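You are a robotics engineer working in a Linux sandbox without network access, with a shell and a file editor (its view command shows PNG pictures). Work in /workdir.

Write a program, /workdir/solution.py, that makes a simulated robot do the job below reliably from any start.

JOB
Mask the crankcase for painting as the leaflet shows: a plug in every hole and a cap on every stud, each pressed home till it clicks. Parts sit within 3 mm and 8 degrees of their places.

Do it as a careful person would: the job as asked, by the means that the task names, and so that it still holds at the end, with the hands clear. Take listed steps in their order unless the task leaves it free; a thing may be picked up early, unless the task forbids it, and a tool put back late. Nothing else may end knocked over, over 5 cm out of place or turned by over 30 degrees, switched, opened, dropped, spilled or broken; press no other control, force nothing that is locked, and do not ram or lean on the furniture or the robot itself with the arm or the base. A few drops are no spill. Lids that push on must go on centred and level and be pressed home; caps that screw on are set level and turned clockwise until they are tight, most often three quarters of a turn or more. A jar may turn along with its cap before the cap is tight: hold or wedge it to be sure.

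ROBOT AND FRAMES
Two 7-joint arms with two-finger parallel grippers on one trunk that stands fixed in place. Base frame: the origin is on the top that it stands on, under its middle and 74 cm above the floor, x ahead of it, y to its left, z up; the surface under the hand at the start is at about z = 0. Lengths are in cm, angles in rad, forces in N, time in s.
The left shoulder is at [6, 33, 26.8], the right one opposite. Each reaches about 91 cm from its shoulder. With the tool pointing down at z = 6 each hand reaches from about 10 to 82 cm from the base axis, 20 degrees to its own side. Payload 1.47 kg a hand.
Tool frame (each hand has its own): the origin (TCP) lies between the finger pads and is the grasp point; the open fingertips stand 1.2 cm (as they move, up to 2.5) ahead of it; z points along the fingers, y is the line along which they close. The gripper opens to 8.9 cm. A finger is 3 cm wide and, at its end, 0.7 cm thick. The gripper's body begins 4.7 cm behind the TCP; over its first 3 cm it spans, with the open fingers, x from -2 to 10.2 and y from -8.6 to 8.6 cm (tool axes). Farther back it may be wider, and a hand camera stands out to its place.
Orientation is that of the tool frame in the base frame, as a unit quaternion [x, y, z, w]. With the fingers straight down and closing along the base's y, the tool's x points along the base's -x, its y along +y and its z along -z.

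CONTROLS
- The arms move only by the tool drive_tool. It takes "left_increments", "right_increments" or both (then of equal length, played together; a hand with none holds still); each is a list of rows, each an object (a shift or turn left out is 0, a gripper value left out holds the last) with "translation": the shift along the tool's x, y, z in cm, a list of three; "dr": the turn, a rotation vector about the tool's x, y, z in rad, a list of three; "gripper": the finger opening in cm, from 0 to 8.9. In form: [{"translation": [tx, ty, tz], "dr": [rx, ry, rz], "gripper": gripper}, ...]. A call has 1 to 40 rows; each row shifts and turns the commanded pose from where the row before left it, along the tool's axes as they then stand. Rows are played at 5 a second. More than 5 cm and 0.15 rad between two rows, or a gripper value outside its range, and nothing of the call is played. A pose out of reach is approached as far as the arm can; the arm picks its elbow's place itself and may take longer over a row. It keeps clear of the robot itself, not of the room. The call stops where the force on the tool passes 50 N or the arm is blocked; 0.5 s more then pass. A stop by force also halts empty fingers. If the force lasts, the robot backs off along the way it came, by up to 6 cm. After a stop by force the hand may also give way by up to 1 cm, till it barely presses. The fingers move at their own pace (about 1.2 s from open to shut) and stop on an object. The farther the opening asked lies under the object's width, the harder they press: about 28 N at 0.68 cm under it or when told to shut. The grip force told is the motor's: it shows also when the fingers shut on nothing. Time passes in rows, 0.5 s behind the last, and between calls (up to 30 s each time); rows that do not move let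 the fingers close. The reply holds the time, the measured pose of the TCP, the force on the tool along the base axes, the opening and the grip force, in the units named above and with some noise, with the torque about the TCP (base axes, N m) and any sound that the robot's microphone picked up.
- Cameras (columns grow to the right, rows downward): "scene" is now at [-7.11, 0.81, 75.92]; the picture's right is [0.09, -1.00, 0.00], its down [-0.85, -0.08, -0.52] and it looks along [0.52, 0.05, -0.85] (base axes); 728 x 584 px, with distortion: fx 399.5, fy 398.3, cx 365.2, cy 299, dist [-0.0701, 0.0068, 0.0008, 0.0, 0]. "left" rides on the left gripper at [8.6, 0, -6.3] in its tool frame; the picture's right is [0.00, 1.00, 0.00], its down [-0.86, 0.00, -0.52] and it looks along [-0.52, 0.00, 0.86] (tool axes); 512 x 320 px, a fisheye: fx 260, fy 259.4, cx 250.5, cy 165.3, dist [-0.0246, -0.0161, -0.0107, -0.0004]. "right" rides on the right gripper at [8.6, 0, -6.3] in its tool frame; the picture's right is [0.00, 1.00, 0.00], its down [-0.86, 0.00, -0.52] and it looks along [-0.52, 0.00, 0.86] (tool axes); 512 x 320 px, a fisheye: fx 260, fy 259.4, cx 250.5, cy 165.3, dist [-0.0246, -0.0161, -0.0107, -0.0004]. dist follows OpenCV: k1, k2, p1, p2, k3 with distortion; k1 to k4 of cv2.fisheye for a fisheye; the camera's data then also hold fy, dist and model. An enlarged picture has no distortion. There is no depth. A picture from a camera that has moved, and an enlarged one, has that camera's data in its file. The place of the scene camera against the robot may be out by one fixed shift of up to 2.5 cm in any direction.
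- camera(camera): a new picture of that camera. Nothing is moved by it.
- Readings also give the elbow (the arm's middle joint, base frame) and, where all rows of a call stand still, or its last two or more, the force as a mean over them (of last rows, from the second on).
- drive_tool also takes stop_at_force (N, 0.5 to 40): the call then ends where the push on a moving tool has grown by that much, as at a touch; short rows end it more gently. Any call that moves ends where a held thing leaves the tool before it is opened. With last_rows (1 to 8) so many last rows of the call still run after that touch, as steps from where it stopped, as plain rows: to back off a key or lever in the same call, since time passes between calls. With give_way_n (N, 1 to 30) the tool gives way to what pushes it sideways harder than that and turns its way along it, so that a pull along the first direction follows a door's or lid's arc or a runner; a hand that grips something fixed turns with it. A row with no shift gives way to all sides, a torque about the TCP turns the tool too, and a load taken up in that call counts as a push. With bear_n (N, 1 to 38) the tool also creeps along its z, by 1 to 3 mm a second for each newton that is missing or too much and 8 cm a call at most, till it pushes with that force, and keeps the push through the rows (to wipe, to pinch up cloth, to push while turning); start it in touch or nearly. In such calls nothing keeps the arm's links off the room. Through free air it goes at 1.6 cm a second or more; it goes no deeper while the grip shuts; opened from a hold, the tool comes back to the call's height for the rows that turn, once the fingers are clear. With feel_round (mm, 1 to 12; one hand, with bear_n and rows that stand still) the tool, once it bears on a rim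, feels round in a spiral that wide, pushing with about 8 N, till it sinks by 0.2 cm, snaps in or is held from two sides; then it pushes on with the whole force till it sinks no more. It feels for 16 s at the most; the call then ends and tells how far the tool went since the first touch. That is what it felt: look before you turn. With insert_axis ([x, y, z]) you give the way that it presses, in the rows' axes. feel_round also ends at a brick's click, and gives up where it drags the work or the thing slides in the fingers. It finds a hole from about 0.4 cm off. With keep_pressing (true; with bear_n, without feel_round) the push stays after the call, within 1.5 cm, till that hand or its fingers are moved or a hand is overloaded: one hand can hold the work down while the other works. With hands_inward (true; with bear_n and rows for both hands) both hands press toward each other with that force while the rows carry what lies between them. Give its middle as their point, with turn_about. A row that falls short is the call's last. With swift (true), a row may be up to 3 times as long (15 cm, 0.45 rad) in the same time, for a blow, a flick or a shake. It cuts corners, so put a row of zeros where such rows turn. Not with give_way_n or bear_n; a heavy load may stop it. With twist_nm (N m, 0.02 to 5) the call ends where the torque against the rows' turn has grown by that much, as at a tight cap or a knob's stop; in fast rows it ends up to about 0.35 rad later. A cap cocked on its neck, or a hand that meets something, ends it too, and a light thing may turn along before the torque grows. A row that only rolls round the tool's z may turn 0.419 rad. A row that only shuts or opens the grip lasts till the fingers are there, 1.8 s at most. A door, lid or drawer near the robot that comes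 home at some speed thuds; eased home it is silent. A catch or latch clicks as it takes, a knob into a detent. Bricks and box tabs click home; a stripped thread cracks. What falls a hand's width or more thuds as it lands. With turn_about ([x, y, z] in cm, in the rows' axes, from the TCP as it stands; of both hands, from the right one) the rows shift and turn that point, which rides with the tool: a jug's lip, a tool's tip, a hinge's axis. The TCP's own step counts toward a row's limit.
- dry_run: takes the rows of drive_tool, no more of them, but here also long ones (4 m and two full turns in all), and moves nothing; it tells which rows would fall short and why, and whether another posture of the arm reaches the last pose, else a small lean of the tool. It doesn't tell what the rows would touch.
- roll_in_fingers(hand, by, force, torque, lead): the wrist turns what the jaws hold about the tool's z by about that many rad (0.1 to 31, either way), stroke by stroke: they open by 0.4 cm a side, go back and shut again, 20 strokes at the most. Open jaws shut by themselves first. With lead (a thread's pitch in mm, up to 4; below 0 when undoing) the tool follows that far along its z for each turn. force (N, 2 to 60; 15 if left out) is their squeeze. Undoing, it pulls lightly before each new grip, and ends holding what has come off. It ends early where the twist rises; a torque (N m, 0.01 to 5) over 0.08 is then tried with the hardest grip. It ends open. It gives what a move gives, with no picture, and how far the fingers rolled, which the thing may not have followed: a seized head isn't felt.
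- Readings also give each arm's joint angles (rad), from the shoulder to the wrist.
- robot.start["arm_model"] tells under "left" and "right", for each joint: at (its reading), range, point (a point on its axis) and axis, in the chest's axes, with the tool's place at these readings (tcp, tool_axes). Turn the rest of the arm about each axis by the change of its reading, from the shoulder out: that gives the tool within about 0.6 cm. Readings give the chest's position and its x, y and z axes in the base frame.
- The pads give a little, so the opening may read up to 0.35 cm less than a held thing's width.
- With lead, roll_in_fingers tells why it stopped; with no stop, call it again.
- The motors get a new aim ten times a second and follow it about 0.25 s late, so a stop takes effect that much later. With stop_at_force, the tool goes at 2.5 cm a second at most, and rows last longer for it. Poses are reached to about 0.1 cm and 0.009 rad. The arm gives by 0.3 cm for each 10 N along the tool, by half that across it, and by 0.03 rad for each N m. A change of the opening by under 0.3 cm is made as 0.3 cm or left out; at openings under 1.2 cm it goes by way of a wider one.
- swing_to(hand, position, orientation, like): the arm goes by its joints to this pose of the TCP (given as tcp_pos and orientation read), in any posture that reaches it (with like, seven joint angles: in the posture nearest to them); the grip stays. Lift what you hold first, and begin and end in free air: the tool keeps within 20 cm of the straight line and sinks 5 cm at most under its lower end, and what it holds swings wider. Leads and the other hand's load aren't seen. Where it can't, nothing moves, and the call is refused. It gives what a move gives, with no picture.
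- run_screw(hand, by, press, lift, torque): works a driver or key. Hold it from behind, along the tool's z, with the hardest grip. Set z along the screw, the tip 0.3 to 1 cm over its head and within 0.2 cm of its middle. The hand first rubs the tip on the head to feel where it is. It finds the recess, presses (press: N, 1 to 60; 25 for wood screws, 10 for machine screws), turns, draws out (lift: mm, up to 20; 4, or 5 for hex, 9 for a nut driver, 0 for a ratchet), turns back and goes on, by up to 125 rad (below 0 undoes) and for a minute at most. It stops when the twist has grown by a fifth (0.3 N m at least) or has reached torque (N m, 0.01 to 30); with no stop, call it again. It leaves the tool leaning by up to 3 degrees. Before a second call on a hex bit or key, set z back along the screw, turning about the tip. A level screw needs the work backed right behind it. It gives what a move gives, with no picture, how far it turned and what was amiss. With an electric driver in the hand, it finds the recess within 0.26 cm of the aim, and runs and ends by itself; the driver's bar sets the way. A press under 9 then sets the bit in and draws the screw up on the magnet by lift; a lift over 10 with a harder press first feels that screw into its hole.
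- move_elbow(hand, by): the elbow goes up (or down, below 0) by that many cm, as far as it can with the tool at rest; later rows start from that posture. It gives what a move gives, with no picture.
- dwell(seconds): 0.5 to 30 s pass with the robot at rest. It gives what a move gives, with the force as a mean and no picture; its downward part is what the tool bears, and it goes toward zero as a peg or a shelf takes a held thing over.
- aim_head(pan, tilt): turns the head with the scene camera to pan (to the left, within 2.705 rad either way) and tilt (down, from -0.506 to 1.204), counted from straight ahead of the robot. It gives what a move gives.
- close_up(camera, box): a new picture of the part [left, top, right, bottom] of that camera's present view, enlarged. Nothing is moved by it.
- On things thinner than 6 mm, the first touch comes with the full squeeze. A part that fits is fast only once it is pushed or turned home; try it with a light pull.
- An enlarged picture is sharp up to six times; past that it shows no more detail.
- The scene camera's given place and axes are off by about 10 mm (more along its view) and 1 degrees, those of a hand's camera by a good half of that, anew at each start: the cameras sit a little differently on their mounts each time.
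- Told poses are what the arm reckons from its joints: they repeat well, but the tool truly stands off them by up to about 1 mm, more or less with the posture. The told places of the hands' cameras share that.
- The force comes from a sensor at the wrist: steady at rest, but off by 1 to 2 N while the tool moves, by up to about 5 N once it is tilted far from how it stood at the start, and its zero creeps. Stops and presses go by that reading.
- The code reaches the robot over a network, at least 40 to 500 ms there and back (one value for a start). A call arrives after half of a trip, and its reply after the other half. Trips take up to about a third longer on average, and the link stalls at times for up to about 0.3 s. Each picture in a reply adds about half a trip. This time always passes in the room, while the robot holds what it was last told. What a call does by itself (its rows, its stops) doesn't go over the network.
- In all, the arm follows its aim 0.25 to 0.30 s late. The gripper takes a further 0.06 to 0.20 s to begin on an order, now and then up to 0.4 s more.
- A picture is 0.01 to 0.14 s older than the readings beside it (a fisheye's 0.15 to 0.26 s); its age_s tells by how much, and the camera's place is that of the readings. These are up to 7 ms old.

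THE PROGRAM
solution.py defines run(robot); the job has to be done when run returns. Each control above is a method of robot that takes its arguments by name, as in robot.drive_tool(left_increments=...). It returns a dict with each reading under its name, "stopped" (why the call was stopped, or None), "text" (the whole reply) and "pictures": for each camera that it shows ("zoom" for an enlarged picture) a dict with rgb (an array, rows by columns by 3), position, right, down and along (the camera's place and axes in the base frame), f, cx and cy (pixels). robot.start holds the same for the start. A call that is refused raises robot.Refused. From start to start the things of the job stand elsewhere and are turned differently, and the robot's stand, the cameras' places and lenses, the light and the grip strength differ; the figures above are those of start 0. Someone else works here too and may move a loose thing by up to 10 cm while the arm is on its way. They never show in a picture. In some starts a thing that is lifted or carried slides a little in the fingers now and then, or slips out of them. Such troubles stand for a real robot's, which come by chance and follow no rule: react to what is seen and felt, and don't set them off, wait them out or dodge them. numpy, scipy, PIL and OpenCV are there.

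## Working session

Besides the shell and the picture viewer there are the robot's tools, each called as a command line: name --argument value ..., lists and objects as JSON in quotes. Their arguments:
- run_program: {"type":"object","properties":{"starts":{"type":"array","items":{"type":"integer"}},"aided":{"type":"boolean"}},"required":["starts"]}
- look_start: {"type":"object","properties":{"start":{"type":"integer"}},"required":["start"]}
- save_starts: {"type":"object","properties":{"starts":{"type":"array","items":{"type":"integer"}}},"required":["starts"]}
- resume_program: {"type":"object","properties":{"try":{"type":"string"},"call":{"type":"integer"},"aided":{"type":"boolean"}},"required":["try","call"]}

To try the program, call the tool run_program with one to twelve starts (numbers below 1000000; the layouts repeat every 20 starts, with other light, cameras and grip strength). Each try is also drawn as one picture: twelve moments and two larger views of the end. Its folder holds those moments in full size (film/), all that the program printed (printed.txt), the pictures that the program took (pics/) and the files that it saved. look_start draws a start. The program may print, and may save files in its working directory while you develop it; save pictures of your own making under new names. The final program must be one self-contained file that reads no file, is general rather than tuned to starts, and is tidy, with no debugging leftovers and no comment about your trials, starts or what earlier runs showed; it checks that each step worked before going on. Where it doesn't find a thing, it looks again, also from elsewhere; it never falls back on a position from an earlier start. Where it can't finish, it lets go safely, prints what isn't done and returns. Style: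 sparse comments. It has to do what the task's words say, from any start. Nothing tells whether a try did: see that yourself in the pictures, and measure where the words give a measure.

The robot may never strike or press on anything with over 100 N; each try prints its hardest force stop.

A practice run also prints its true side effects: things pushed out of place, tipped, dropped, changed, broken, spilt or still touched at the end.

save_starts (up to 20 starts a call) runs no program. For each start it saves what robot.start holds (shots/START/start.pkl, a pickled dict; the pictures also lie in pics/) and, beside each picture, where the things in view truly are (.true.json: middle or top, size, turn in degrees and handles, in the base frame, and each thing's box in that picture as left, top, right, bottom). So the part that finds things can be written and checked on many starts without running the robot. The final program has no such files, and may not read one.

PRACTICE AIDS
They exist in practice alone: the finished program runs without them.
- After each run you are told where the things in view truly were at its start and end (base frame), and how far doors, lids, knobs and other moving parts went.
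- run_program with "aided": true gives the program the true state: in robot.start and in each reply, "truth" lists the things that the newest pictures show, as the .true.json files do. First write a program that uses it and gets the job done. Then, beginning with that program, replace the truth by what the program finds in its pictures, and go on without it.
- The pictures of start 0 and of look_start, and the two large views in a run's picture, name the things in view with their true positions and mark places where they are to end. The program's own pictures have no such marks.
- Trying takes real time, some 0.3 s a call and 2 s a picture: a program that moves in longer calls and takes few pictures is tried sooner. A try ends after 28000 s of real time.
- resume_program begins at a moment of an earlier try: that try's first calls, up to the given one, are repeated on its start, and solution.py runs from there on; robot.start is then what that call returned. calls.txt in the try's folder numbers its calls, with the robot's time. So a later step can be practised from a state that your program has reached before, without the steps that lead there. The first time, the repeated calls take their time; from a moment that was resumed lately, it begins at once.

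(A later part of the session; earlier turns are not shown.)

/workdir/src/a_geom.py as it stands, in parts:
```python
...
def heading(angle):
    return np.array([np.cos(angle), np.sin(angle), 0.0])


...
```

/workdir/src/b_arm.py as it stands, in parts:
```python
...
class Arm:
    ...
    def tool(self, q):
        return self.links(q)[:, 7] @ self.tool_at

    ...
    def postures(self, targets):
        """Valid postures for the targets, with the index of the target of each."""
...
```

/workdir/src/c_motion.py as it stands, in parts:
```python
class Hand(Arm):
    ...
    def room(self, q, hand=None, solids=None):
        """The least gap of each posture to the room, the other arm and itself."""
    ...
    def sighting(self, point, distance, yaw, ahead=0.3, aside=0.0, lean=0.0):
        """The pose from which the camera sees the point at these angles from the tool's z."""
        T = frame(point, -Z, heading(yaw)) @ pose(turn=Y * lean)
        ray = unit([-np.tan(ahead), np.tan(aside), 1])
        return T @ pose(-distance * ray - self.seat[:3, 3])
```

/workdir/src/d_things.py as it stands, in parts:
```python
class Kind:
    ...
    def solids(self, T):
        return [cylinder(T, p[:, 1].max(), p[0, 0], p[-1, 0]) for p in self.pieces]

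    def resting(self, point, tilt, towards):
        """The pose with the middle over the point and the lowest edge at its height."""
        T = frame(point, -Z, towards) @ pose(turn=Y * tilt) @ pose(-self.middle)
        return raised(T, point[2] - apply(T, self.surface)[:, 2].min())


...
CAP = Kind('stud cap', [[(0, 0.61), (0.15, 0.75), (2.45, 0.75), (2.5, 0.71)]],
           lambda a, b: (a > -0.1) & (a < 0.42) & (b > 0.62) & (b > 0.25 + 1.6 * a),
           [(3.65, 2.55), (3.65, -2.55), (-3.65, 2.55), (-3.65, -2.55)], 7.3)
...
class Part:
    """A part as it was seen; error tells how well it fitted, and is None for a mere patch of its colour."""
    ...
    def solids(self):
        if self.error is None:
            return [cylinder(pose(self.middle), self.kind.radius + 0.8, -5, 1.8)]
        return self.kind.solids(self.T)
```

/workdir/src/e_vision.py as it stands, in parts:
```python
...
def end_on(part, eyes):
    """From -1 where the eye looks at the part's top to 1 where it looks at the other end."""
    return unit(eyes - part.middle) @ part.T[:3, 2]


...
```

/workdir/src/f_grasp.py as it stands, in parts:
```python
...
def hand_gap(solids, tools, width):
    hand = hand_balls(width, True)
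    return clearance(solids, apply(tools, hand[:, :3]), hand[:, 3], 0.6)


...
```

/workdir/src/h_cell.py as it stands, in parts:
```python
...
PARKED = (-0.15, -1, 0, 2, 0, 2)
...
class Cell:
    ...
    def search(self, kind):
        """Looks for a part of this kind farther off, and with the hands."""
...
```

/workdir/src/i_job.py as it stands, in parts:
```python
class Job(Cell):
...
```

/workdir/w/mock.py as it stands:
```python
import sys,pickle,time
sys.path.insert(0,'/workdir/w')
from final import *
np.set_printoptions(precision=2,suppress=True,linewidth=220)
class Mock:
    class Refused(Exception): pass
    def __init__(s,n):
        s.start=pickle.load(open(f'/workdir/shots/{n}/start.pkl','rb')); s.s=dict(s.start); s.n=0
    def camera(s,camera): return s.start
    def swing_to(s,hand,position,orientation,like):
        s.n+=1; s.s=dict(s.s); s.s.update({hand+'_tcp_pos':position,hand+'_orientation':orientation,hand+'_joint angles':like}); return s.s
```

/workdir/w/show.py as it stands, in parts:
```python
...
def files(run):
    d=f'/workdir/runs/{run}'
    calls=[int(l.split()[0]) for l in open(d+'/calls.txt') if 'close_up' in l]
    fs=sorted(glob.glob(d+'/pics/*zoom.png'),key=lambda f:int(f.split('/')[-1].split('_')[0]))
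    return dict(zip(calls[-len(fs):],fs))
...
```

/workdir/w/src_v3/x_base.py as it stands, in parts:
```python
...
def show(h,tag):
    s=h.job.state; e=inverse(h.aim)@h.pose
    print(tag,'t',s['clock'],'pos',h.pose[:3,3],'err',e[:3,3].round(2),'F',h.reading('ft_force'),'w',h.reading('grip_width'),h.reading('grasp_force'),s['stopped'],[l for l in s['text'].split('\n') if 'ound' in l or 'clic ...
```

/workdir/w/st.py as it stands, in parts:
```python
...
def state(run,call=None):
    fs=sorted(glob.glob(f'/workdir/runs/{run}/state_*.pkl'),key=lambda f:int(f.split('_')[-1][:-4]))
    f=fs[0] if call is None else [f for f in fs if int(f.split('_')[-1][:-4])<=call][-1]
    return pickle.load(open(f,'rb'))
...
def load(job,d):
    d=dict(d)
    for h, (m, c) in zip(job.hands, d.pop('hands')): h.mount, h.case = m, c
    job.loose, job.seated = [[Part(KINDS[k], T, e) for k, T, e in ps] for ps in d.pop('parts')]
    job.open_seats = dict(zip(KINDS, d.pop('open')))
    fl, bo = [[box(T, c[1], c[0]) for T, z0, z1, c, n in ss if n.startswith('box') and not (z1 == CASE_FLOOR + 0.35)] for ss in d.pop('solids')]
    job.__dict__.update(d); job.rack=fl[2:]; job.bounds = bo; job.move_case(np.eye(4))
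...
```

```bash
cd /workdir/w; python3 - <<'EOF'
import show
for r in ('025_start45','025_start53'):
    F=show.files(r); print(r, [k for k in F if k>930])
EOF
python3 show.py 025_start45 6 260 -1 973 976 986 990 999 1003 1013 1016 1027 1031 1035 1045 1048 1058 1061 1065 1075 1080
```

```text
025_start45 [931, 935, 940, 941, 942, 946, 950, 953, 954, 955, 959, 963, 966, 967, 968, 973, 976, 980, 981, 982, 986, 990, 993, 994, 995, 999, 1003, 1006, 1007, 1008, 1013, 1016, 1021, 1022, 1023, 1027, 1030, 1033, 1034, 1035, 1039, 1042, 1045, 1046, 1047, 1052, 1055, 1059, 1060, 1061, 1065, 1069, 1072, 1073, 1074, 1078, 1082]
025_start53 [931, 934, 939, 953, 954, 955, 959, 962, 965, 966, 967, 971, 974, 977, 978, 979, 984, 988, 993, 994, 995, 999, 1002, 1005, 1006, 1007, 1011, 1016, 1019, 1020, 1021, 1026, 1029, 1034, 1035, 1036, 1040, 1045, 1048, 1049, 1050, 1054, 1057, 1060, 1061, 1062, 1067, 1070, 1074, 1075, 1076, 1080, 1083, 1086, 1087, 1088, 1092, 1097]
```

```bash
cd /workdir/w; python3 show.py 025_start45 6 260 -1 931 935 946 950 959 963 973 976 986 990 999 1003 1013 1016 1027 1030 1039 1042; cp m.png m1.png; python3 show.py 025_start53 6 260 -1 931 934 939 959 962 971 974 984 988 999 1002 1011 1016 1026 1029 1040 1045 1054; cp m.png m2.png; grep -n "MOUTH" ../runs/02[14]*/log.txt | awk '{print $5}' | sort -n | tr '\n' ' '; grep -n -A8 "inspect.*stud cap" ../runs/021_start25/log.txt | cut -c1-220| tail -60
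```

```text
-0.98 -0.75 -0.74 -0.74 -0.74 -0.74 -0.74 -0.74 -0.74 -0.74 -0.74 -0.74 -0.73 -0.73 -0.73 -0.73 -0.73 -0.73 -0.73 -0.73 -0.73 -0.73 -0.73 -0.73 -0.72 -0.72 -0.72 -0.72 -0.72 -0.72 -0.72 -0.72 -0.72 -0.71 -0.71 -0.71 -0.71 -0.71 -0.71 -0.71 -0.71 -0.71 -0.71 -0.71 -0.71 -0.71 -0.70 -0.70 -0.70 -0.69 -0.69 -0.69 -0.69 -0.69 -0.69 -0.69 -0.68 -0.68 -0.68 -0.67 -0.67 -0.67 -0.67 -0.66 -0.66 -0.66 -0.66 -0.66 -0.65 -0.65 -0.65 -0.65 -0.65 -0.65 -0.64 -0.62 -0.59 -0.59 -0.54 -0.51 0.53 0.65 0.66 0.66 0.66 0.66 0.67 0.67 0.68 0.68 0.68 0.68 0.69 0.69 0.70 0.70 0.70 0.70 0.70 0.70 0.70 0.71 0.71 0.71 0.71 0.71 0.71 0.71 0.71 0.71 0.71 0.72 0.72 0.72 0.72 0.72 0.72 0.72 0.72 0.72 0.72 0.72 0.72 0.72 0.72 0.72 0.72 0.73 0.73 0.73 0.73 0.73 0.73 0.73 0.73 0.73 0.73 0.73 0.73 0.73 0.73 0.73 0.74 0.74 0.74 0.74 0.74 0.74 0.74 0.74 0.75 0.78 0.88 583:[767 535] inspect right [ 28.19 -35.96   2.1 ] 0.7s stud cap [ 28.28 -36.01   1.95] tilt 90 az 144 e 0.037
584-[767 536] plan  1.0s 
585-      cost 1.31 ang -53 G [1.48 0.   1.74] w 1.5/2.7 tool [ 29.21 -36.67   4.23] z [-0.49  0.36 -0.79] q [-0.58 -0.    0.25  2.52  0.19  1.26  0.19] 
586-      cost 0.97 ang -53 G [1.48 0.   1.74] w 1.5/2.7 tool [37.74 -0.51  7.19] z [-0.56  0.56 -0.61] q [ 0.19  0.37  0.25  2.08  0.81  1.23 -2.41]
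587-[768 537]   drive r 2 {} [ 29.61 -36.89   8.96] F [0.9 0.4 0.2] w 2.68 0.0  
588-[769 537]   travel r [ 29.18 -36.74   8.76] 0.0s
589-[771 538]   single fit stud cap [ 28.2  -35.91   1.95] tilt 90 az 144 e 0.006 moved [-0.08  0.09  0.  ]
590-[772 539]   drive r 2 {'stop_at_force': 8} [ 29.13 -36.57   6.26] F [1.3 0.9 0.2] w 2.68 0.1  
591-[773 539]   drive r 7 {'stop_at_force': 5} [ 29.13 -36.55   4.25] F [1.1 1.  0.2] w 2.68 0.0  
--
620:[811 567] inspect right [ 45.49 -29.12   2.1 ] 0.6s stud cap [ 45.58 -29.15   1.95] tilt 90 az 36 e 0.021
621-[811 568] plan  0.8s 
622-      cost 3.29 ang 38 G [-1.55  0.    1.47] w 1.5/2.7 tool [ 44.4  -30.04   4.08] z [ 0.64  0.47 -0.61] q [ 0.11 -0.1  -0.25  2.8   2.    0.63 -2.63] 
623-      cost 0.59 ang 38 G [-1.55  0.    1.47] w 1.5/2.7 tool [27.77  2.95  7.53] z [ 0.3  -0.53 -0.79] q [ 1.04  0.33  0.25  1.99 -0.54  1.37 -0.54]
624-[812 568]   drive r 2 {} [ 44.81 -30.51   9.01] F [ 0.4  0.2 -0.7] w 2.68 0.1  
625-[815 570]   travel r [ 44.41 -30.07   8.58] 0.1s
626-[817 571]   single fit stud cap [ 45.62 -29.14   1.95] tilt 90 az 36 e 0.005 moved [0.04 0.02 0.  ]
627-[818 572]   drive r 2 {'stop_at_force': 8} [ 44.47 -30.05   6.09] F [ 0.2  0.8 -3.1] w 2.68 0.1  
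628-[819 572]   drive r 7 {'stop_at_force': 5} [ 44.44 -30.04   4.09] F [ 0.2  0.8 -3. ] w 2.68 0.1  
--
657:[861 600] inspect right [ 32.84 -18.34   2.1 ] 0.9s stud cap [ 32.9  -18.36   2.06] tilt 82 az 31 e 0.038
658-[861 601] plan  0.1s none
659-[861 601] plan  0.7s 
660-      cost 1.38 ang 90 G [-0.85  0.    1.96] w 1.5/2.7 tool [ 32.79 -18.44   4.05] z [-0.12 -0.07 -0.99] q [ 0.25 -0.2   0.25  2.69  0.07  0.79 -0.1 ] 
661-      cost 1.37 ang 90 G [-0.85  0.    1.96] w 1.5/2.7 tool [ 38.28 -24.36   3.91] z [ 0.  0. -1.] q [ 0.02 -0.19  0.25  2.71  0.08  0.62 -1.89]
662-[862 602]   drive r 2 {} [ 33.03 -18.18   9.25] F [ 0.6 -0.3  0. ] w 2.68 0.0  
663-[866 604]   travel r [ 32.84 -18.47   8.53] 0.1s
664-[868 605]   single fit stud cap [ 32.92 -18.35   2.06] tilt 82 az 33 e 0.026 moved [0.03 0.02 0.  ]
665-[869 605]   drive r 2 {'stop_at_force': 8} [ 32.8  -18.45   6.04] F [ 0.7 -0.4  0.6] w 2.68 0.1  
--
681:[889 620] inspect right [ 38.06 -24.02   2.21] 0.7s stud cap [ 38.1  -23.94   1.95] tilt 90 az 121 e 0.009
682-[889 621] plan  0.5s 
683-      cost 2.44 ang 38 G [-1.55  0.    1.47] w 1.5/2.7 tool [ 38.87 -25.2    4.08] z [-0.41  0.68 -0.61] q [-0.42  0.3   0.25  2.28  0.6   1.31 -2.65] 
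684-      cost 0.57 ang 38 G [-1.55  0.    1.47] w 1.5/2.7 tool [28.28  8.26  7.53] z [ 0.16 -0.59 -0.79] q [ 1.05  0.57  0.25  1.62 -0.45  1.57 -0.39]
685-[890 621]   drive r 2 {} [ 37.32 -22.59   9.01] F [ 0.4 -0.7  0.1] w 2.73 0.1  
686-[892 622]   travel r [ 38.91 -25.24   8.58] 0.0s
687-[894 623]   single fit stud cap [ 38.06 -23.88   1.95] tilt 90 az 121 e 0.005 moved [-0.04  0.07  0.  ]
688-[895 624]   drive r 2 {'stop_at_force': 8} [ 38.87 -25.08   6.14] F [ 1.6  1.3 -0.8] w 2.73 0.1  
689-[896 624]   drive r 7 {'stop_at_force': 5} [ 38.9  -25.12   4.15] F [ 1.6  1.5 -0.8] w 2.73 0.1  
--
713:[930 651] inspect right [ 43.18 -18.04   2.1 ] 0.7s stud cap [ 43.27 -18.06   2.01] tilt 89 az 60 e 0.03
714-[930 652] plan  0.2s 
715-      cost 2.07 ang -53 G [1.5  0.   1.65] w 1.5/2.7 tool [ 42.76 -18.95   4.25] z [ 0.29  0.52 -0.8 ] q [ 0.03 -0.1   0.25  2.7   1.48  0.45  1.03] 
716-      cost 1.44 ang -53 G [1.5  0.   1.65] w 1.5/2.3 tool [37.7   4.63  7.12] z [-0.56  0.56 -0.61] q [ 0.3   0.43  0.25  2.    0.86  1.18 -2.35]
717-[931 652]   drive r 2 {} [ 44.02 -16.75   9.  ] F [ 0.6 -0.7  0.7] w 2.68 0.0  
718-[934 653]   travel r [ 42.73 -19.03   8.71] 0.1s
719-[936 654]   single fit stud cap [ 43.3  -18.04   2.01] tilt 89 az 60 e 0.005 moved [0.04 0.02 0.  ]
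720-[937 655]   drive r 2 {'stop_at_force': 8} [ 42.86 -19.03   6.18] F [ 0.5  0.4 -1.6] w 2.68 0.0  
721-[938 655]   drive r 8 {'stop_at_force': 5} [ 42.8  -18.94   4.17] F [ 0.4  0.6 -1.6] w 2.68 0.1  
```

View /workdir/w/m1.png

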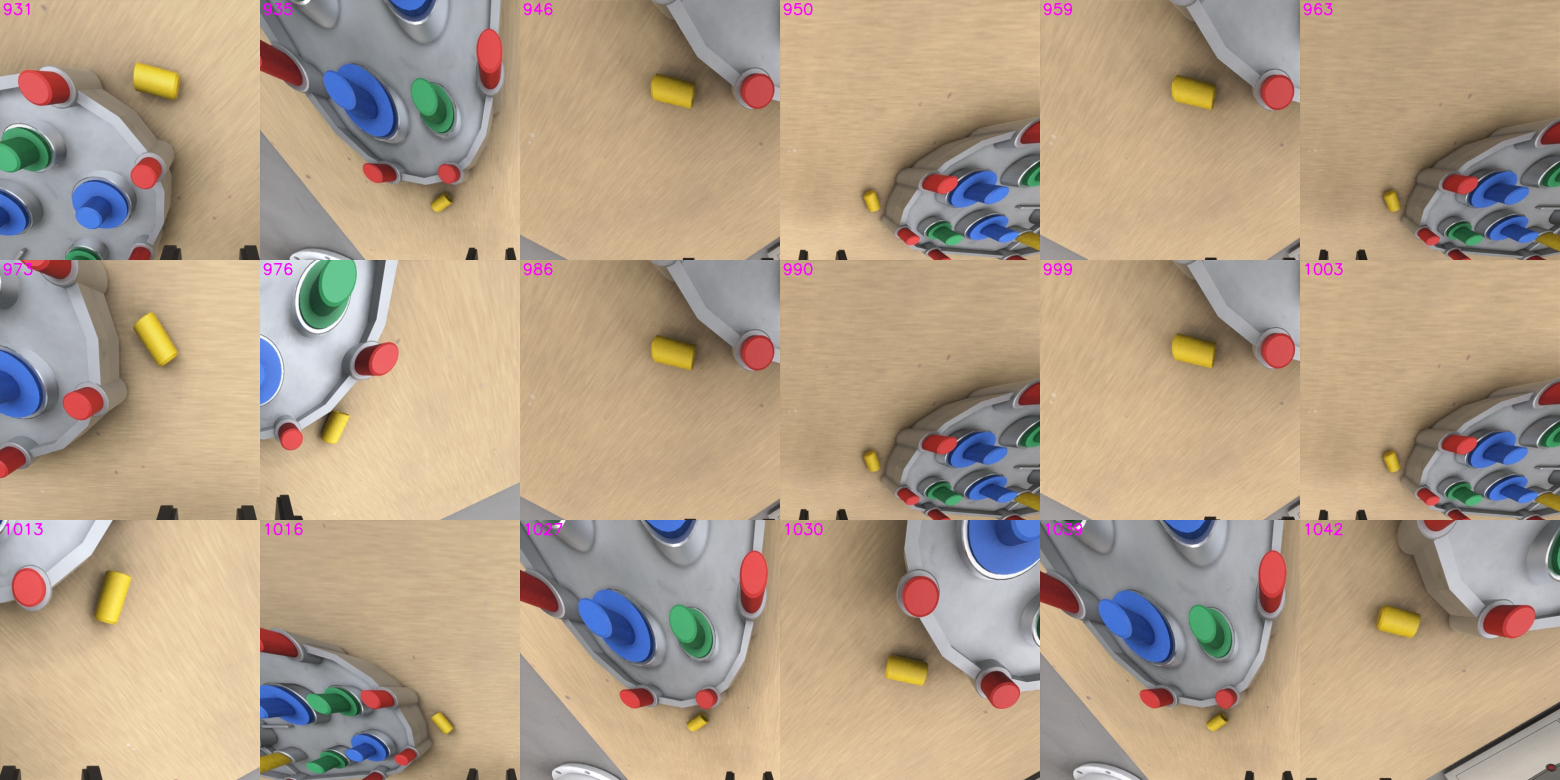

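View /workdir/w/m2.png

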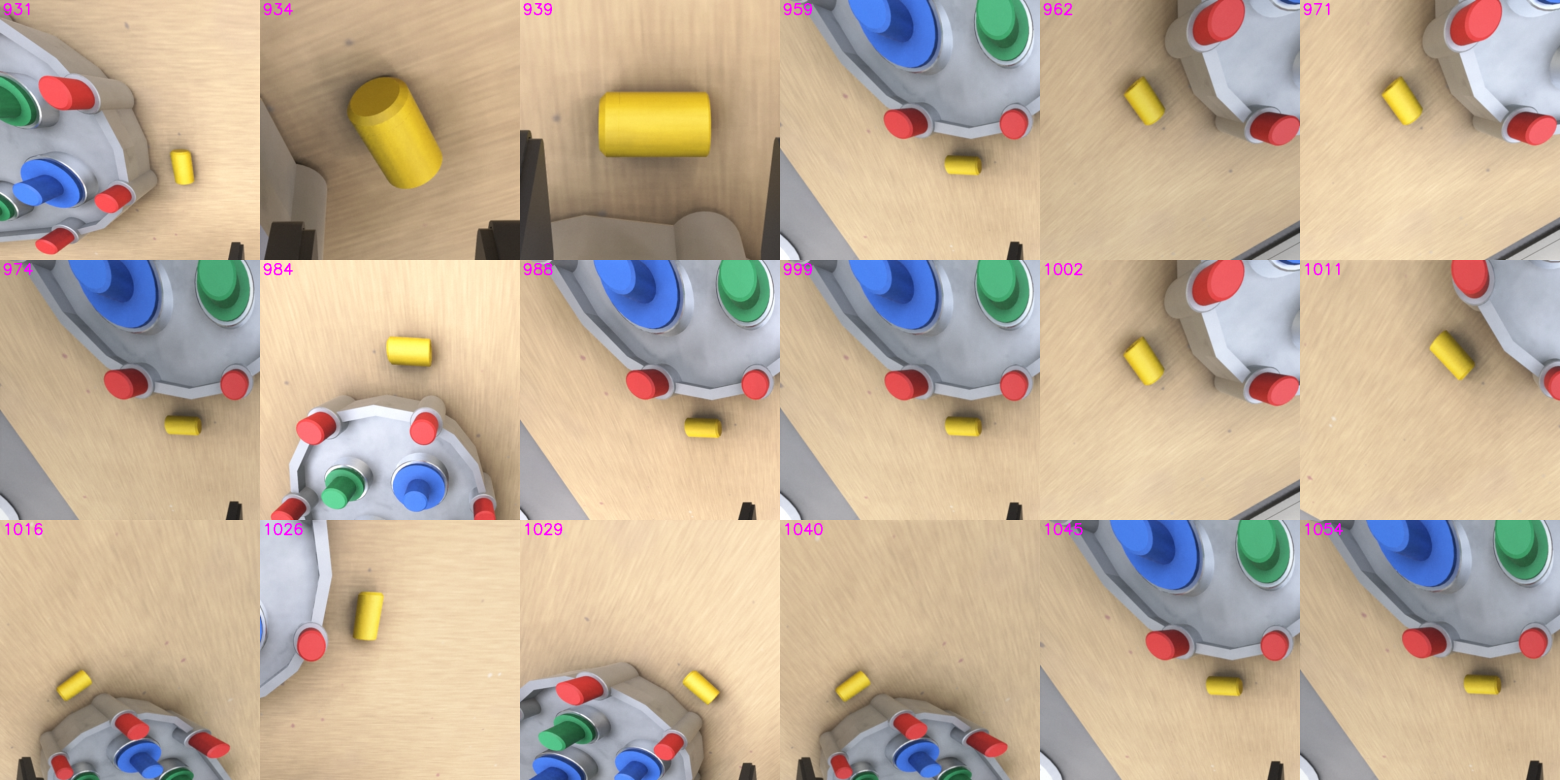

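```bash
cd /workdir/w; cat > t40.py <<'EOF'
from st import *
from mock import Mock
for run,n,mid,az in (('021_start25',5,(32.6,-18.0,1.95),33),('024_start33',13,(35.7,-22.9,1.95),178)):
    job=Job(Mock(n)); load(job,state(run,5000))
    for h in job.hands:
        job.note=lambda r: setattr(job,'state',r)
        q=np.r_[PARKED,0]; T=h.tool(q[None])[0]
        job.state=dict(job.state); job.state.update({h.side+'_joint angles':q,h.side+'_tcp_pos':T[:3,3],h.side+'_orientation':Rotation.from_matrix(T[:3,:3]).as_quat(),h.side+'_grip_width':3})
    cap=Part(CAP,CAP.resting(np.array([*mid[:2],1.2]),CAP.lying,heading(np.radians(az))),0.01); job.loose=[cap]
    for hand in job.hands:
        yaws = np.arctan2(cap.T[1, 2], cap.T[0, 2]) + np.array([0, 0.4, -0.4, 3.14, 2.74, 3.54])
        poses = np.array([hand.sighting(cap.middle, 16, yaw, 0.55, lean=lean) for yaw in yaws for lean in (0, -0.25)])
        q,i=hand.postures(poses); g=hand.room(q)
        print(run,hand.side)
        for k,T in enumerate(poses):
            eye=(T@hand.seat)[:3,3]
            print(k,T[:3,3],'endon %.2f'%end_on(cap,eye),'n',(i==k).sum(),'gap',g[i==k].max(initial=-9).round(2),'hand gap',hand_gap(job.solids(),T[None],3))
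EOF
python3 t40.py; sed -n 935,956p ../runs/025_start53/calls.txt; grep -n "stud cap \[ 35\.[5-9]" -A22 ../runs/024_start33/log.txt | cut -c1-200 | head -70
```

```text
021_start25 right
0 [ 32.37 -18.13   9.1 ] endon 0.52 n 5 gap 1.18 hand gap [0.6]
1 [ 33.86 -17.16   8.94] endon 0.72 n 5 gap 0.86 hand gap [0.6]
2 [ 32.43 -18.21   9.1 ] endon 0.48 n 5 gap 1.11 hand gap [0.6]
3 [ 33.43 -16.74   8.94] endon 0.66 n 5 gap 0.95 hand gap [0.6]
4 [ 32.33 -18.03   9.1 ] endon 0.48 n 5 gap 0.93 hand gap [0.6]
5 [ 34.08 -17.72   8.94] endon 0.66 n 5 gap 0.26 hand gap [0.6]
6 [ 32.84 -17.87   9.1 ] endon -0.52 n 3 gap 1.17 hand gap [0.6]
7 [ 31.34 -18.84   8.94] endon -0.72 n 0 gap -9.0 hand gap [0.6]
8 [ 32.87 -17.97   9.1 ] endon -0.48 n 4 gap 1.01 hand gap [0.6]
9 [ 31.12 -18.28   8.94] endon -0.66 n 1 gap -6.77 hand gap [0.6]
10 [ 32.77 -17.79   9.1 ] endon -0.48 n 3 gap 1.05 hand gap [0.6]
11 [ 31.77 -19.26   8.94] endon -0.66 n 0 gap -9.0 hand gap [0.6]
021_start25 left
0 [ 32.34 -18.09   9.24] endon 0.52 n 5 gap 1.2 hand gap [0.6]
1 [ 33.86 -17.11   9.08] endon 0.72 n 5 gap 0.88 hand gap [0.6]
2 [ 32.4  -18.19   9.24] endon 0.48 n 5 gap 1.13 hand gap [0.6]
3 [ 33.41 -16.69   9.08] endon 0.66 n 5 gap 0.96 hand gap [0.6]
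4 [ 32.32 -17.99   9.24] endon 0.48 n 5 gap 0.97 hand gap [0.6]
5 [ 34.11 -17.67   9.08] endon 0.66 n 5 gap 0.29 hand gap [0.6]
6 [ 32.86 -17.91   9.24] endon -0.52 n 5 gap 1.27 hand gap [0.6]
7 [ 31.34 -18.89   9.08] endon -0.72 n 5 gap 1.33 hand gap [0.6]
8 [ 32.88 -18.01   9.24] endon -0.48 n 5 gap 1.09 hand gap [0.6]
9 [ 31.09 -18.33   9.08] endon -0.66 n 5 gap 0.65 hand gap [0.6]
10 [ 32.8  -17.81   9.24] endon -0.48 n 5 gap 1.15 hand gap [0.6]
11 [ 31.79 -19.31   9.08] endon -0.66 n 5 gap 1.59 hand gap [0.6]
024_start33 right
0 [ 35.98 -22.92   9.13] endon 0.52 n 4 gap 0.26 hand gap [0.6]
1 [ 34.19 -22.86   8.98] endon 0.72 n 1 gap -2.03 hand gap [0.6]
2 [ 35.96 -22.81   9.13] endon 0.48 n 3 gap 0.41 hand gap [0.6]
3 [ 34.29 -23.45   8.98] endon 0.66 n 1 gap -1.56 hand gap [0.6]
4 [ 35.95 -23.03   9.13] endon 0.48 n 5 gap 0.62 hand gap [0.6]
5 [ 34.33 -22.27   8.98] endon 0.66 n 5 gap -0.38 hand gap [-0.15]
6 [ 35.42 -22.88   9.13] endon -0.52 n 5 gap 0.14 hand gap [0.6]
7 [ 37.21 -22.95   8.98] endon -0.72 n 5 gap 0.69 hand gap [0.6]
8 [ 35.45 -22.77   9.13] endon -0.48 n 5 gap 0.22 hand gap [0.3]
9 [ 37.07 -23.53   8.98] endon -0.66 n 5 gap 1.35 hand gap [0.6]
10 [ 35.44 -22.99   9.13] endon -0.48 n 5 gap 0.3 hand gap [0.6]
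11 [ 37.11 -22.35   8.98] endon -0.66 n 5 gap 0.35 hand gap [0.6]
024_start33 left
0 [ 36.   -22.98   9.24] endon 0.52 n 5 gap 0.39 hand gap [0.6]
1 [ 34.19 -22.92   9.09] endon 0.72 n 5 gap 0.14 hand gap [0.6]
2 [ 36.01 -22.86   9.24] endon 0.48 n 5 gap 0.51 hand gap [0.6]
3 [ 34.32 -23.5    9.09] endon 0.66 n 5 gap 0.54 hand gap [0.6]
4 [ 35.95 -23.09   9.24] endon 0.48 n 5 gap 0.72 hand gap [0.6]
5 [ 34.3  -22.33   9.09] endon 0.66 n 4 gap -0.25 hand gap [-0.09]
6 [ 35.4  -22.82   9.24] endon -0.52 n 5 gap 0.19 hand gap [0.6]
7 [ 37.21 -22.89   9.09] endon -0.72 n 5 gap 0.73 hand gap [0.6]
8 [ 35.45 -22.71   9.24] endon -0.48 n 5 gap 0.27 hand gap [0.38]
9 [ 37.09 -23.47   9.09] endon -0.66 n 5 gap 1.38 hand gap [0.6]
10 [ 35.39 -22.94   9.24] endon -0.48 n 5 gap 0.34 hand gap [0.6]
11 [ 37.08 -22.3    9.09] endon -0.66 n 5 gap 0.4 hand gap [0.6]
935 1376.9 s drive_tool
936 1378.6 s swing_to
937 1380.2 s swing_to
938 1381.4 s dwell
939 1381.6 s close_up
940 1383.5 s drive_tool
941 1386.3 s drive_tool
942 1387.8 s drive_tool
943 1388.8 s drive_tool
944 1390.3 s drive_tool
945 1391.5 s drive_tool
946 1392.6 s drive_tool
947 1394.0 s swing_to
948 1396.2 s swing_to
949 1397.5 s swing_to
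950 1399.7 s swing_to
951 1401.0 s swing_to
952 1402.3 s swing_to
953 1402.6 s close_up
954 1402.9 s close_up
955 1403.3 s close_up
956 1405.6 s swing_to
507:      stud cap [ 35.75 -22.91   2.  ] tilt 93 az 178 e 0.029
508-[667 488] plan  0.5s 
509-      cost 1.01 ang -7 G [-0.8   0.    1.21] w 1.5/2.7 tool [ 33.1  -27.9    5.31] z [-0.09 -0.09 -0.99] q [-0.   -0.37  0.25  2.79  0.03  0.82  2.56] 
510-      cost 0.24 ang -7 G [-0.8   0.    1.21] w 1.5/2.7 tool [ 39.55 -10.59   8.01] z [-0.03 -0.13 -0.99] q [ 0.38  0.    0.25  2.34 -0.11  0.91  2.53]
511-[668 489]   drive r 2 {} [ 33.47 -27.72  10.19] F [-0.1  0.5 -0.2] w 2.64 0.1  
512-[669 489]   travel r [ 33.15 -27.97   9.79] 0.0s
513-[671 490]   single fit large plug [ 33.59 -27.42   2.6 ] tilt 0 az 0 e 0.007 moved [0.04 0.02 0.  ]
514-[672 490]   drive r 2 {'stop_at_force': 8} [ 33.12 -27.94   7.27] F [-0.2  0.2  0. ] w 2.64 0.2  
515-[673 491]   drive r 7 {'stop_at_force': 5} [ 33.19 -27.89   5.34] F [ 0.3  0.4 -0.2] w 2.64 0.0  
516-[674 492]   drive r 2 {} [ 33.18 -27.89   5.33] F [-0.1  0.1  0. ] w 1.44 28.2  
517-[675 492]   drive r 2 {'stop_at_force': 9} [ 33.13 -27.91   7.27] F [ 0.   0.6 -0.4] w 1.44 27.9  
518-[676 493]   drive r 2 {} [ 33.12 -27.87   9.77] F [ 0.1  0.6 -0.3] w 1.44 27.9  
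519-[676 493] insert level [ 39.56 -10.58   8.03]
520-[679 496]   travel r [ 39.51 -10.57  12.51] 0.0s
521-[680 497]   drive r 3 {'stop_at_force': 6} [ 39.62 -10.56   9.34] F [-0.2  0.3 -0.1] w 1.47 27.8  
522-[681 499]   drive r 15 {'stop_at_force': 6} [ 39.62 -10.55   8.15] F [0.1 0.7 0.3] w 1.47 27.9 stopped in row 15 (right hand): the force on the tool changed by as much as 
523-[682 499]   drive r 1 {} [ 39.65 -10.53   8.15] F [0.7 1.4 2.9] w 1.47 27.7  
524-[683 500]   drive r 1 {} [ 39.66 -10.51   8.14] F [-2.1 -1.9 10.6] w 1.47 27.8  
525-[684 501]   drive r 1 {} [ 39.67 -10.5    8.13] F [-4.1 -1.6 15. ] w 1.47 28.4  
526-[685 501]   drive r 1 {} [ 39.66 -10.49   8.11] F [-4.8 -2.2 20.7] w 1.47 27.9  
527-[686 502]   drive r 1 {} [ 39.62 -10.54   8.01] F [-4.1 -1.6 22.1] w 1.47 27.5  ['heard: snap']
528-[687 502]   drive r 1 {} [ 39.61 -10.54   8.01] F [ 2.5  2.5 -1.5] w 1.47 28.2  
529-[688 503]   drive r 2 {} [ 39.5  -10.63   8.02] F [-0.2  0.4 -0.3] w 2.69 0.2  
--
729:[935 680]   single fit stud cap [ 35.72 -22.86   1.95] tilt 90 az 177 e 0.003 moved [-0.04  0.05  0.  ]
730-[935 680] MOUTH end_on -0.68 ratio 1.01 flipped False
731:[935 680] inspect right [ 35.64 -22.86   2.1 ] 1.1s stud cap [ 35.76 -22.9    1.95] tilt 90 az 177 e 0.015
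732-[935 680] plan  0.0s none
733-[935 681] plan  1.0s 
734-      cost 4.02 ang 0 G [-0.7  -1.25  2.2 ] w 2.5/3.7 tool [ 35.76 -23.01   4.26] z [-0.01 -0.26 -0.97] q [ 0.2  -0.18  0.25  2.67 -0.26  0.79  2.27] 
735-      cost 0.89 ang 0 G [-0.7  -1.25  2.2 ] w 2.5/3.7 tool [ 46.92 -38.4    4.15] z [ 0.  0. -1.] q [-0.38  0.05  0.25  2.44 -0.02  0.65  2.5 ]
736-[936 681]   drive r 2 {} [ 37.14 -23.58   9.01] F [ 0.4  0.4 -0.2] w 3.68 0.0  
737-[938 682]   travel r [ 35.7  -23.     8.77] 0.1s
738:[940 683]   single fit stud cap [ 35.74 -22.87   1.95] tilt 90 az 177 e 0.007 moved [-0.02  0.04  0.  ]
739-[941 684]   drive r 2 {'stop_at_force': 8} [ 35.69 -23.01   6.28] F [0.2 0.4 0. ] w 3.68 0.0  
740-[942 684]   drive r 7 {'stop_at_force': 5} [ 35.66 -23.01   4.22] F [0.2 0.3 0. ] w 3.68 0.1  
741-[943 685]   drive r 2 {} [ 35.66 -23.01   4.21] F [0.6 0.6 0. ] w 2.0 28.6  
742-[944 686]   drive r 1 {} [ 35.66 -23.     4.22] F [0.3 0.6 0.1] w 2.0 28.3  
743-[945 687]   drive r 2 {} [ 35.66 -23.     4.21] F [ 0.3  0.6 -0.1] w 3.68 0.1  
744-[946 687]   drive r 2 {} [ 35.7  -23.04   6.21] F [0.5 0.6 0. ] w 3.68 0.1  
745-[947 688]   drive r 2 {} [ 35.66 -23.01   8.68] F [ 0.3  0.6 -0.4] w 3.68 0.0  
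746-[947 688] fill_one TROUBLE the fingers did not get the stud cap
747-[949 688]   travel r [ 19.72 -35.11  48.73] 0.0s
748-[952 691] FOLLOW -0.006 0.012 -0.000 
749-[952 691] survey 0.5s st(35.6,-22.8)
750-[952 691] ==== fill stud cap clock 1297.0
751-[955 693]   travel l [ 32.05 -15.07  12.36] 0.0s
752-[959 696]   travel l [ 42.26 -26.7   10.72] 0.0s
753-[963 699]   travel l [ 37.21 -23.52   9.08] 0.0s
754:[965 700]   single fit stud cap [ 35.7  -22.8    1.95] tilt 90 az 177 e 0.003 moved [-0.04  0.03  0.  ]
755-[965 700] MOUTH end_on -0.65 ratio 1.01 flipped False
756:[965 700] inspect left [ 35.58 -22.81   2.1 ] 1.3s stud cap [ 35.75 -22.83   1.95] tilt 90 az 177 e 0.018
757-[965 700] plan  0.0s none
758-[965 702] plan  2.0s 
759-      cost 3.24 ang 0 G [1.2  1.25 2.  ] w 2.5/3.7 tool [ 35.68 -24.03   3.95] z [-0. -0. -1.] q [ 1.27  0.75 -0.25  1.4   0.2   1.02  2.49] 
760-      cost 2.34 ang 0 G [1.2  1.25 2.  ] w 2.5/3.7 tool [ 23.99 -20.65   3.95] z [ 0.  0. -1.] q [ 1.03  0.5   0.25  1.82 -0.16  0.85  1.88]
761-[966 703]   drive l 2 {} [ 37.21 -23.54   9.11] F [-0.7 -0.7 -0.7] w 3.68 0.0  
762-[969 705]   travel l [ 35.67 -24.09   8.51] 0.0s
763:[971 706]   single fit stud cap [ 35.74 -22.9    1.95] tilt 90 az 177 e 0.003 moved [-0.01 -0.07  0.  ]
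764-[972 706]   drive l 2 {'stop_at_force': 8} [ 35.72 -24.1    5.96] F [-0.8 -0.2 -0.8] w 3.68 0.1  
765-[973 707]   drive l 7 {'stop_at_force': 5} [ 35.69 -24.1    4.01] F [-0.8 -0.2 -0.6] w 3.68 0.1  
766-[974 708]   drive l 2 {} [ 35.69 -24.1    4.01] F [-0.7 -0.1 -0.6] w 2.03 28.1  
767-[975 709]   drive l 2 {'stop_at_force': 9} [ 35.68 -24.06   5.97] F [-0.8  0.  -0.8] w 2.03 28.5  
768-[976 710]   drive l 2 {} [ 35.69 -24.11   8.48] F [-0.5 -0.1 -0.3] w 2.03 27.8  
769-[978 712]   travel l [ 24.24 -20.65   8.52] 0.1s
770-[979 714]   drive l 3 {'stop_at_force': 4} [ 23.98 -20.68   4.99] F [-0.7 -0.4 -0.9] w 2.03 27.5  
771-[980 716]   drive l 12 {'stop_at_force': 3} [ 23.99 -20.67   3.99] F [-0.7 -0.1  0.2] w 2.03 27.5 stopped in row 12 (left hand): the force on the tool changed by as much as  
772-[981 717]   drive l 1 {} [ 23.99 -20.67   3.99] F [-0.7  0.  -0.1] w 2.03 28.0  
773-[982 718]   drive l 2 {} [ 23.99 -20.68   3.99] F [-0.8 -0.1 -0.4] w 3.65 0.0  
774-[983 718]   drive l 2 {} [ 23.98 -20.67   6.04] F [-0.7 -0.3 -0.7] w 3.65 0.0  
```

```bash
cd /workdir/w; cp -r ../src src_v4; python3 - <<'EOF'
import glob,re,collections
D=collections.defaultdict(list)
for f in glob.glob('../runs/02[1-4]*/log.txt'):
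    L=open(f).read().split('\n'); kind=w=None; st=0
    for i,l in enumerate(L):
        m=re.search(r'inspect \w+ \[.*?\] [\d.]+s (\w+)',l)
        if m: kind=m.group(1)
        if re.search(r'\] plan ',l) and 'none' not in l:
            w=re.search(r' w ([\d.]+)/',L[i+1]).group(1)+('R' if 'ROUGH' in l else ''); st=1
        if st==1 and 'single fit' in l: st=2
        m=re.search(r'drive \w 2 \{\}.* w ([\d.]+) ([\d.]+)',l)
        if st==2 and m: D[kind,w].append(float(m.group(1))); st=0
for k,v in sorted(D.items()): print(k,len(v),sorted(v)[:8],'...',sorted(v)[-4:])
EOF
cat t37.py | head -40
```

```text
('large', '1.5') 63 [1.4, 1.4, 1.4, 1.41, 1.41, 1.43, 1.43, 1.43] ... [1.45, 1.45, 1.45, 1.49]
('medium', '1.5') 75 [1.39, 1.39, 1.4, 1.4, 1.4, 1.4, 1.4, 1.4] ... [1.45, 1.45, 1.45, 1.48]
('medium', '2.4') 1 [2.28] ... [2.28]
('small', '1.4') 386 [0.0, 0.0, 1.31, 1.31, 1.31, 1.31, 1.31, 1.31] ... [2.23, 2.29, 2.29, 2.29]
('small', '1.4R') 1 [1.22] ... [1.22]
('small', '2.4R') 1 [1.98] ... [1.98]
('small', '2.5') 30 [2.39, 2.39, 2.39, 2.39, 2.39, 2.4, 2.4, 2.4] ... [2.45, 2.45, 3.36, 3.72]
('small', '2.8R') 8 [2.47, 2.48, 2.48, 2.51, 2.51, 2.52, 2.52, 2.52] ... [2.51, 2.52, 2.52, 2.52]
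('stud', '1.5') 184 [0.0, 1.15, 1.16, 1.17, 1.18, 1.19, 1.19, 1.19] ... [1.25, 1.25, 1.28, 1.49]
('stud', '2.5') 5 [2.0, 2.03, 2.03, 2.03, 2.04] ... [2.03, 2.03, 2.03, 2.04]
('wide', '1.5') 34 [1.4, 1.4, 1.4, 1.41, 1.41, 1.43, 1.43, 1.43] ... [1.44, 1.45, 1.45, 1.45]
from st import *
from mock import Mock
from multiprocessing import Pool
def go(run):
    n=int(run.split('start')[1]); j=Job(Mock(n%20)); load(j,state(run))
    for h in j.hands: j.state={**j.state,f'{h.side}_joint angles':[*PARKED,0]}
    out=[]
    for kind in (SMALL,WIDE):
        part=[p for p in j.loose if p.kind is kind][0]
        for hand in j.hands:
            places,costs=j.resting_places(hand,part,kind.rests[:1]); out.append((len(costs),round(float(costs.min()),1)))
    part=[p for p in j.loose if p.kind is SMALL][0]
    places,costs=j.resting_places(j.left,part,SMALL.rests[:1]); g,_=true_grasps(SMALL); ok=[]
    for T in places[:10]:
        ok.append(int(bool(options(j.right,g.G,g.width,g.cost+g.later,frame(T[:3,3],T[:3,2],Z+.01*X)[None],np.zeros(1),j.solids(part)))))
    return run,out,ok
for r in Pool(6).map(go,[d.split('/')[-1] for d in sorted(glob.glob('/workdir/runs/02[14]_start*'))],1): print(*r)
```

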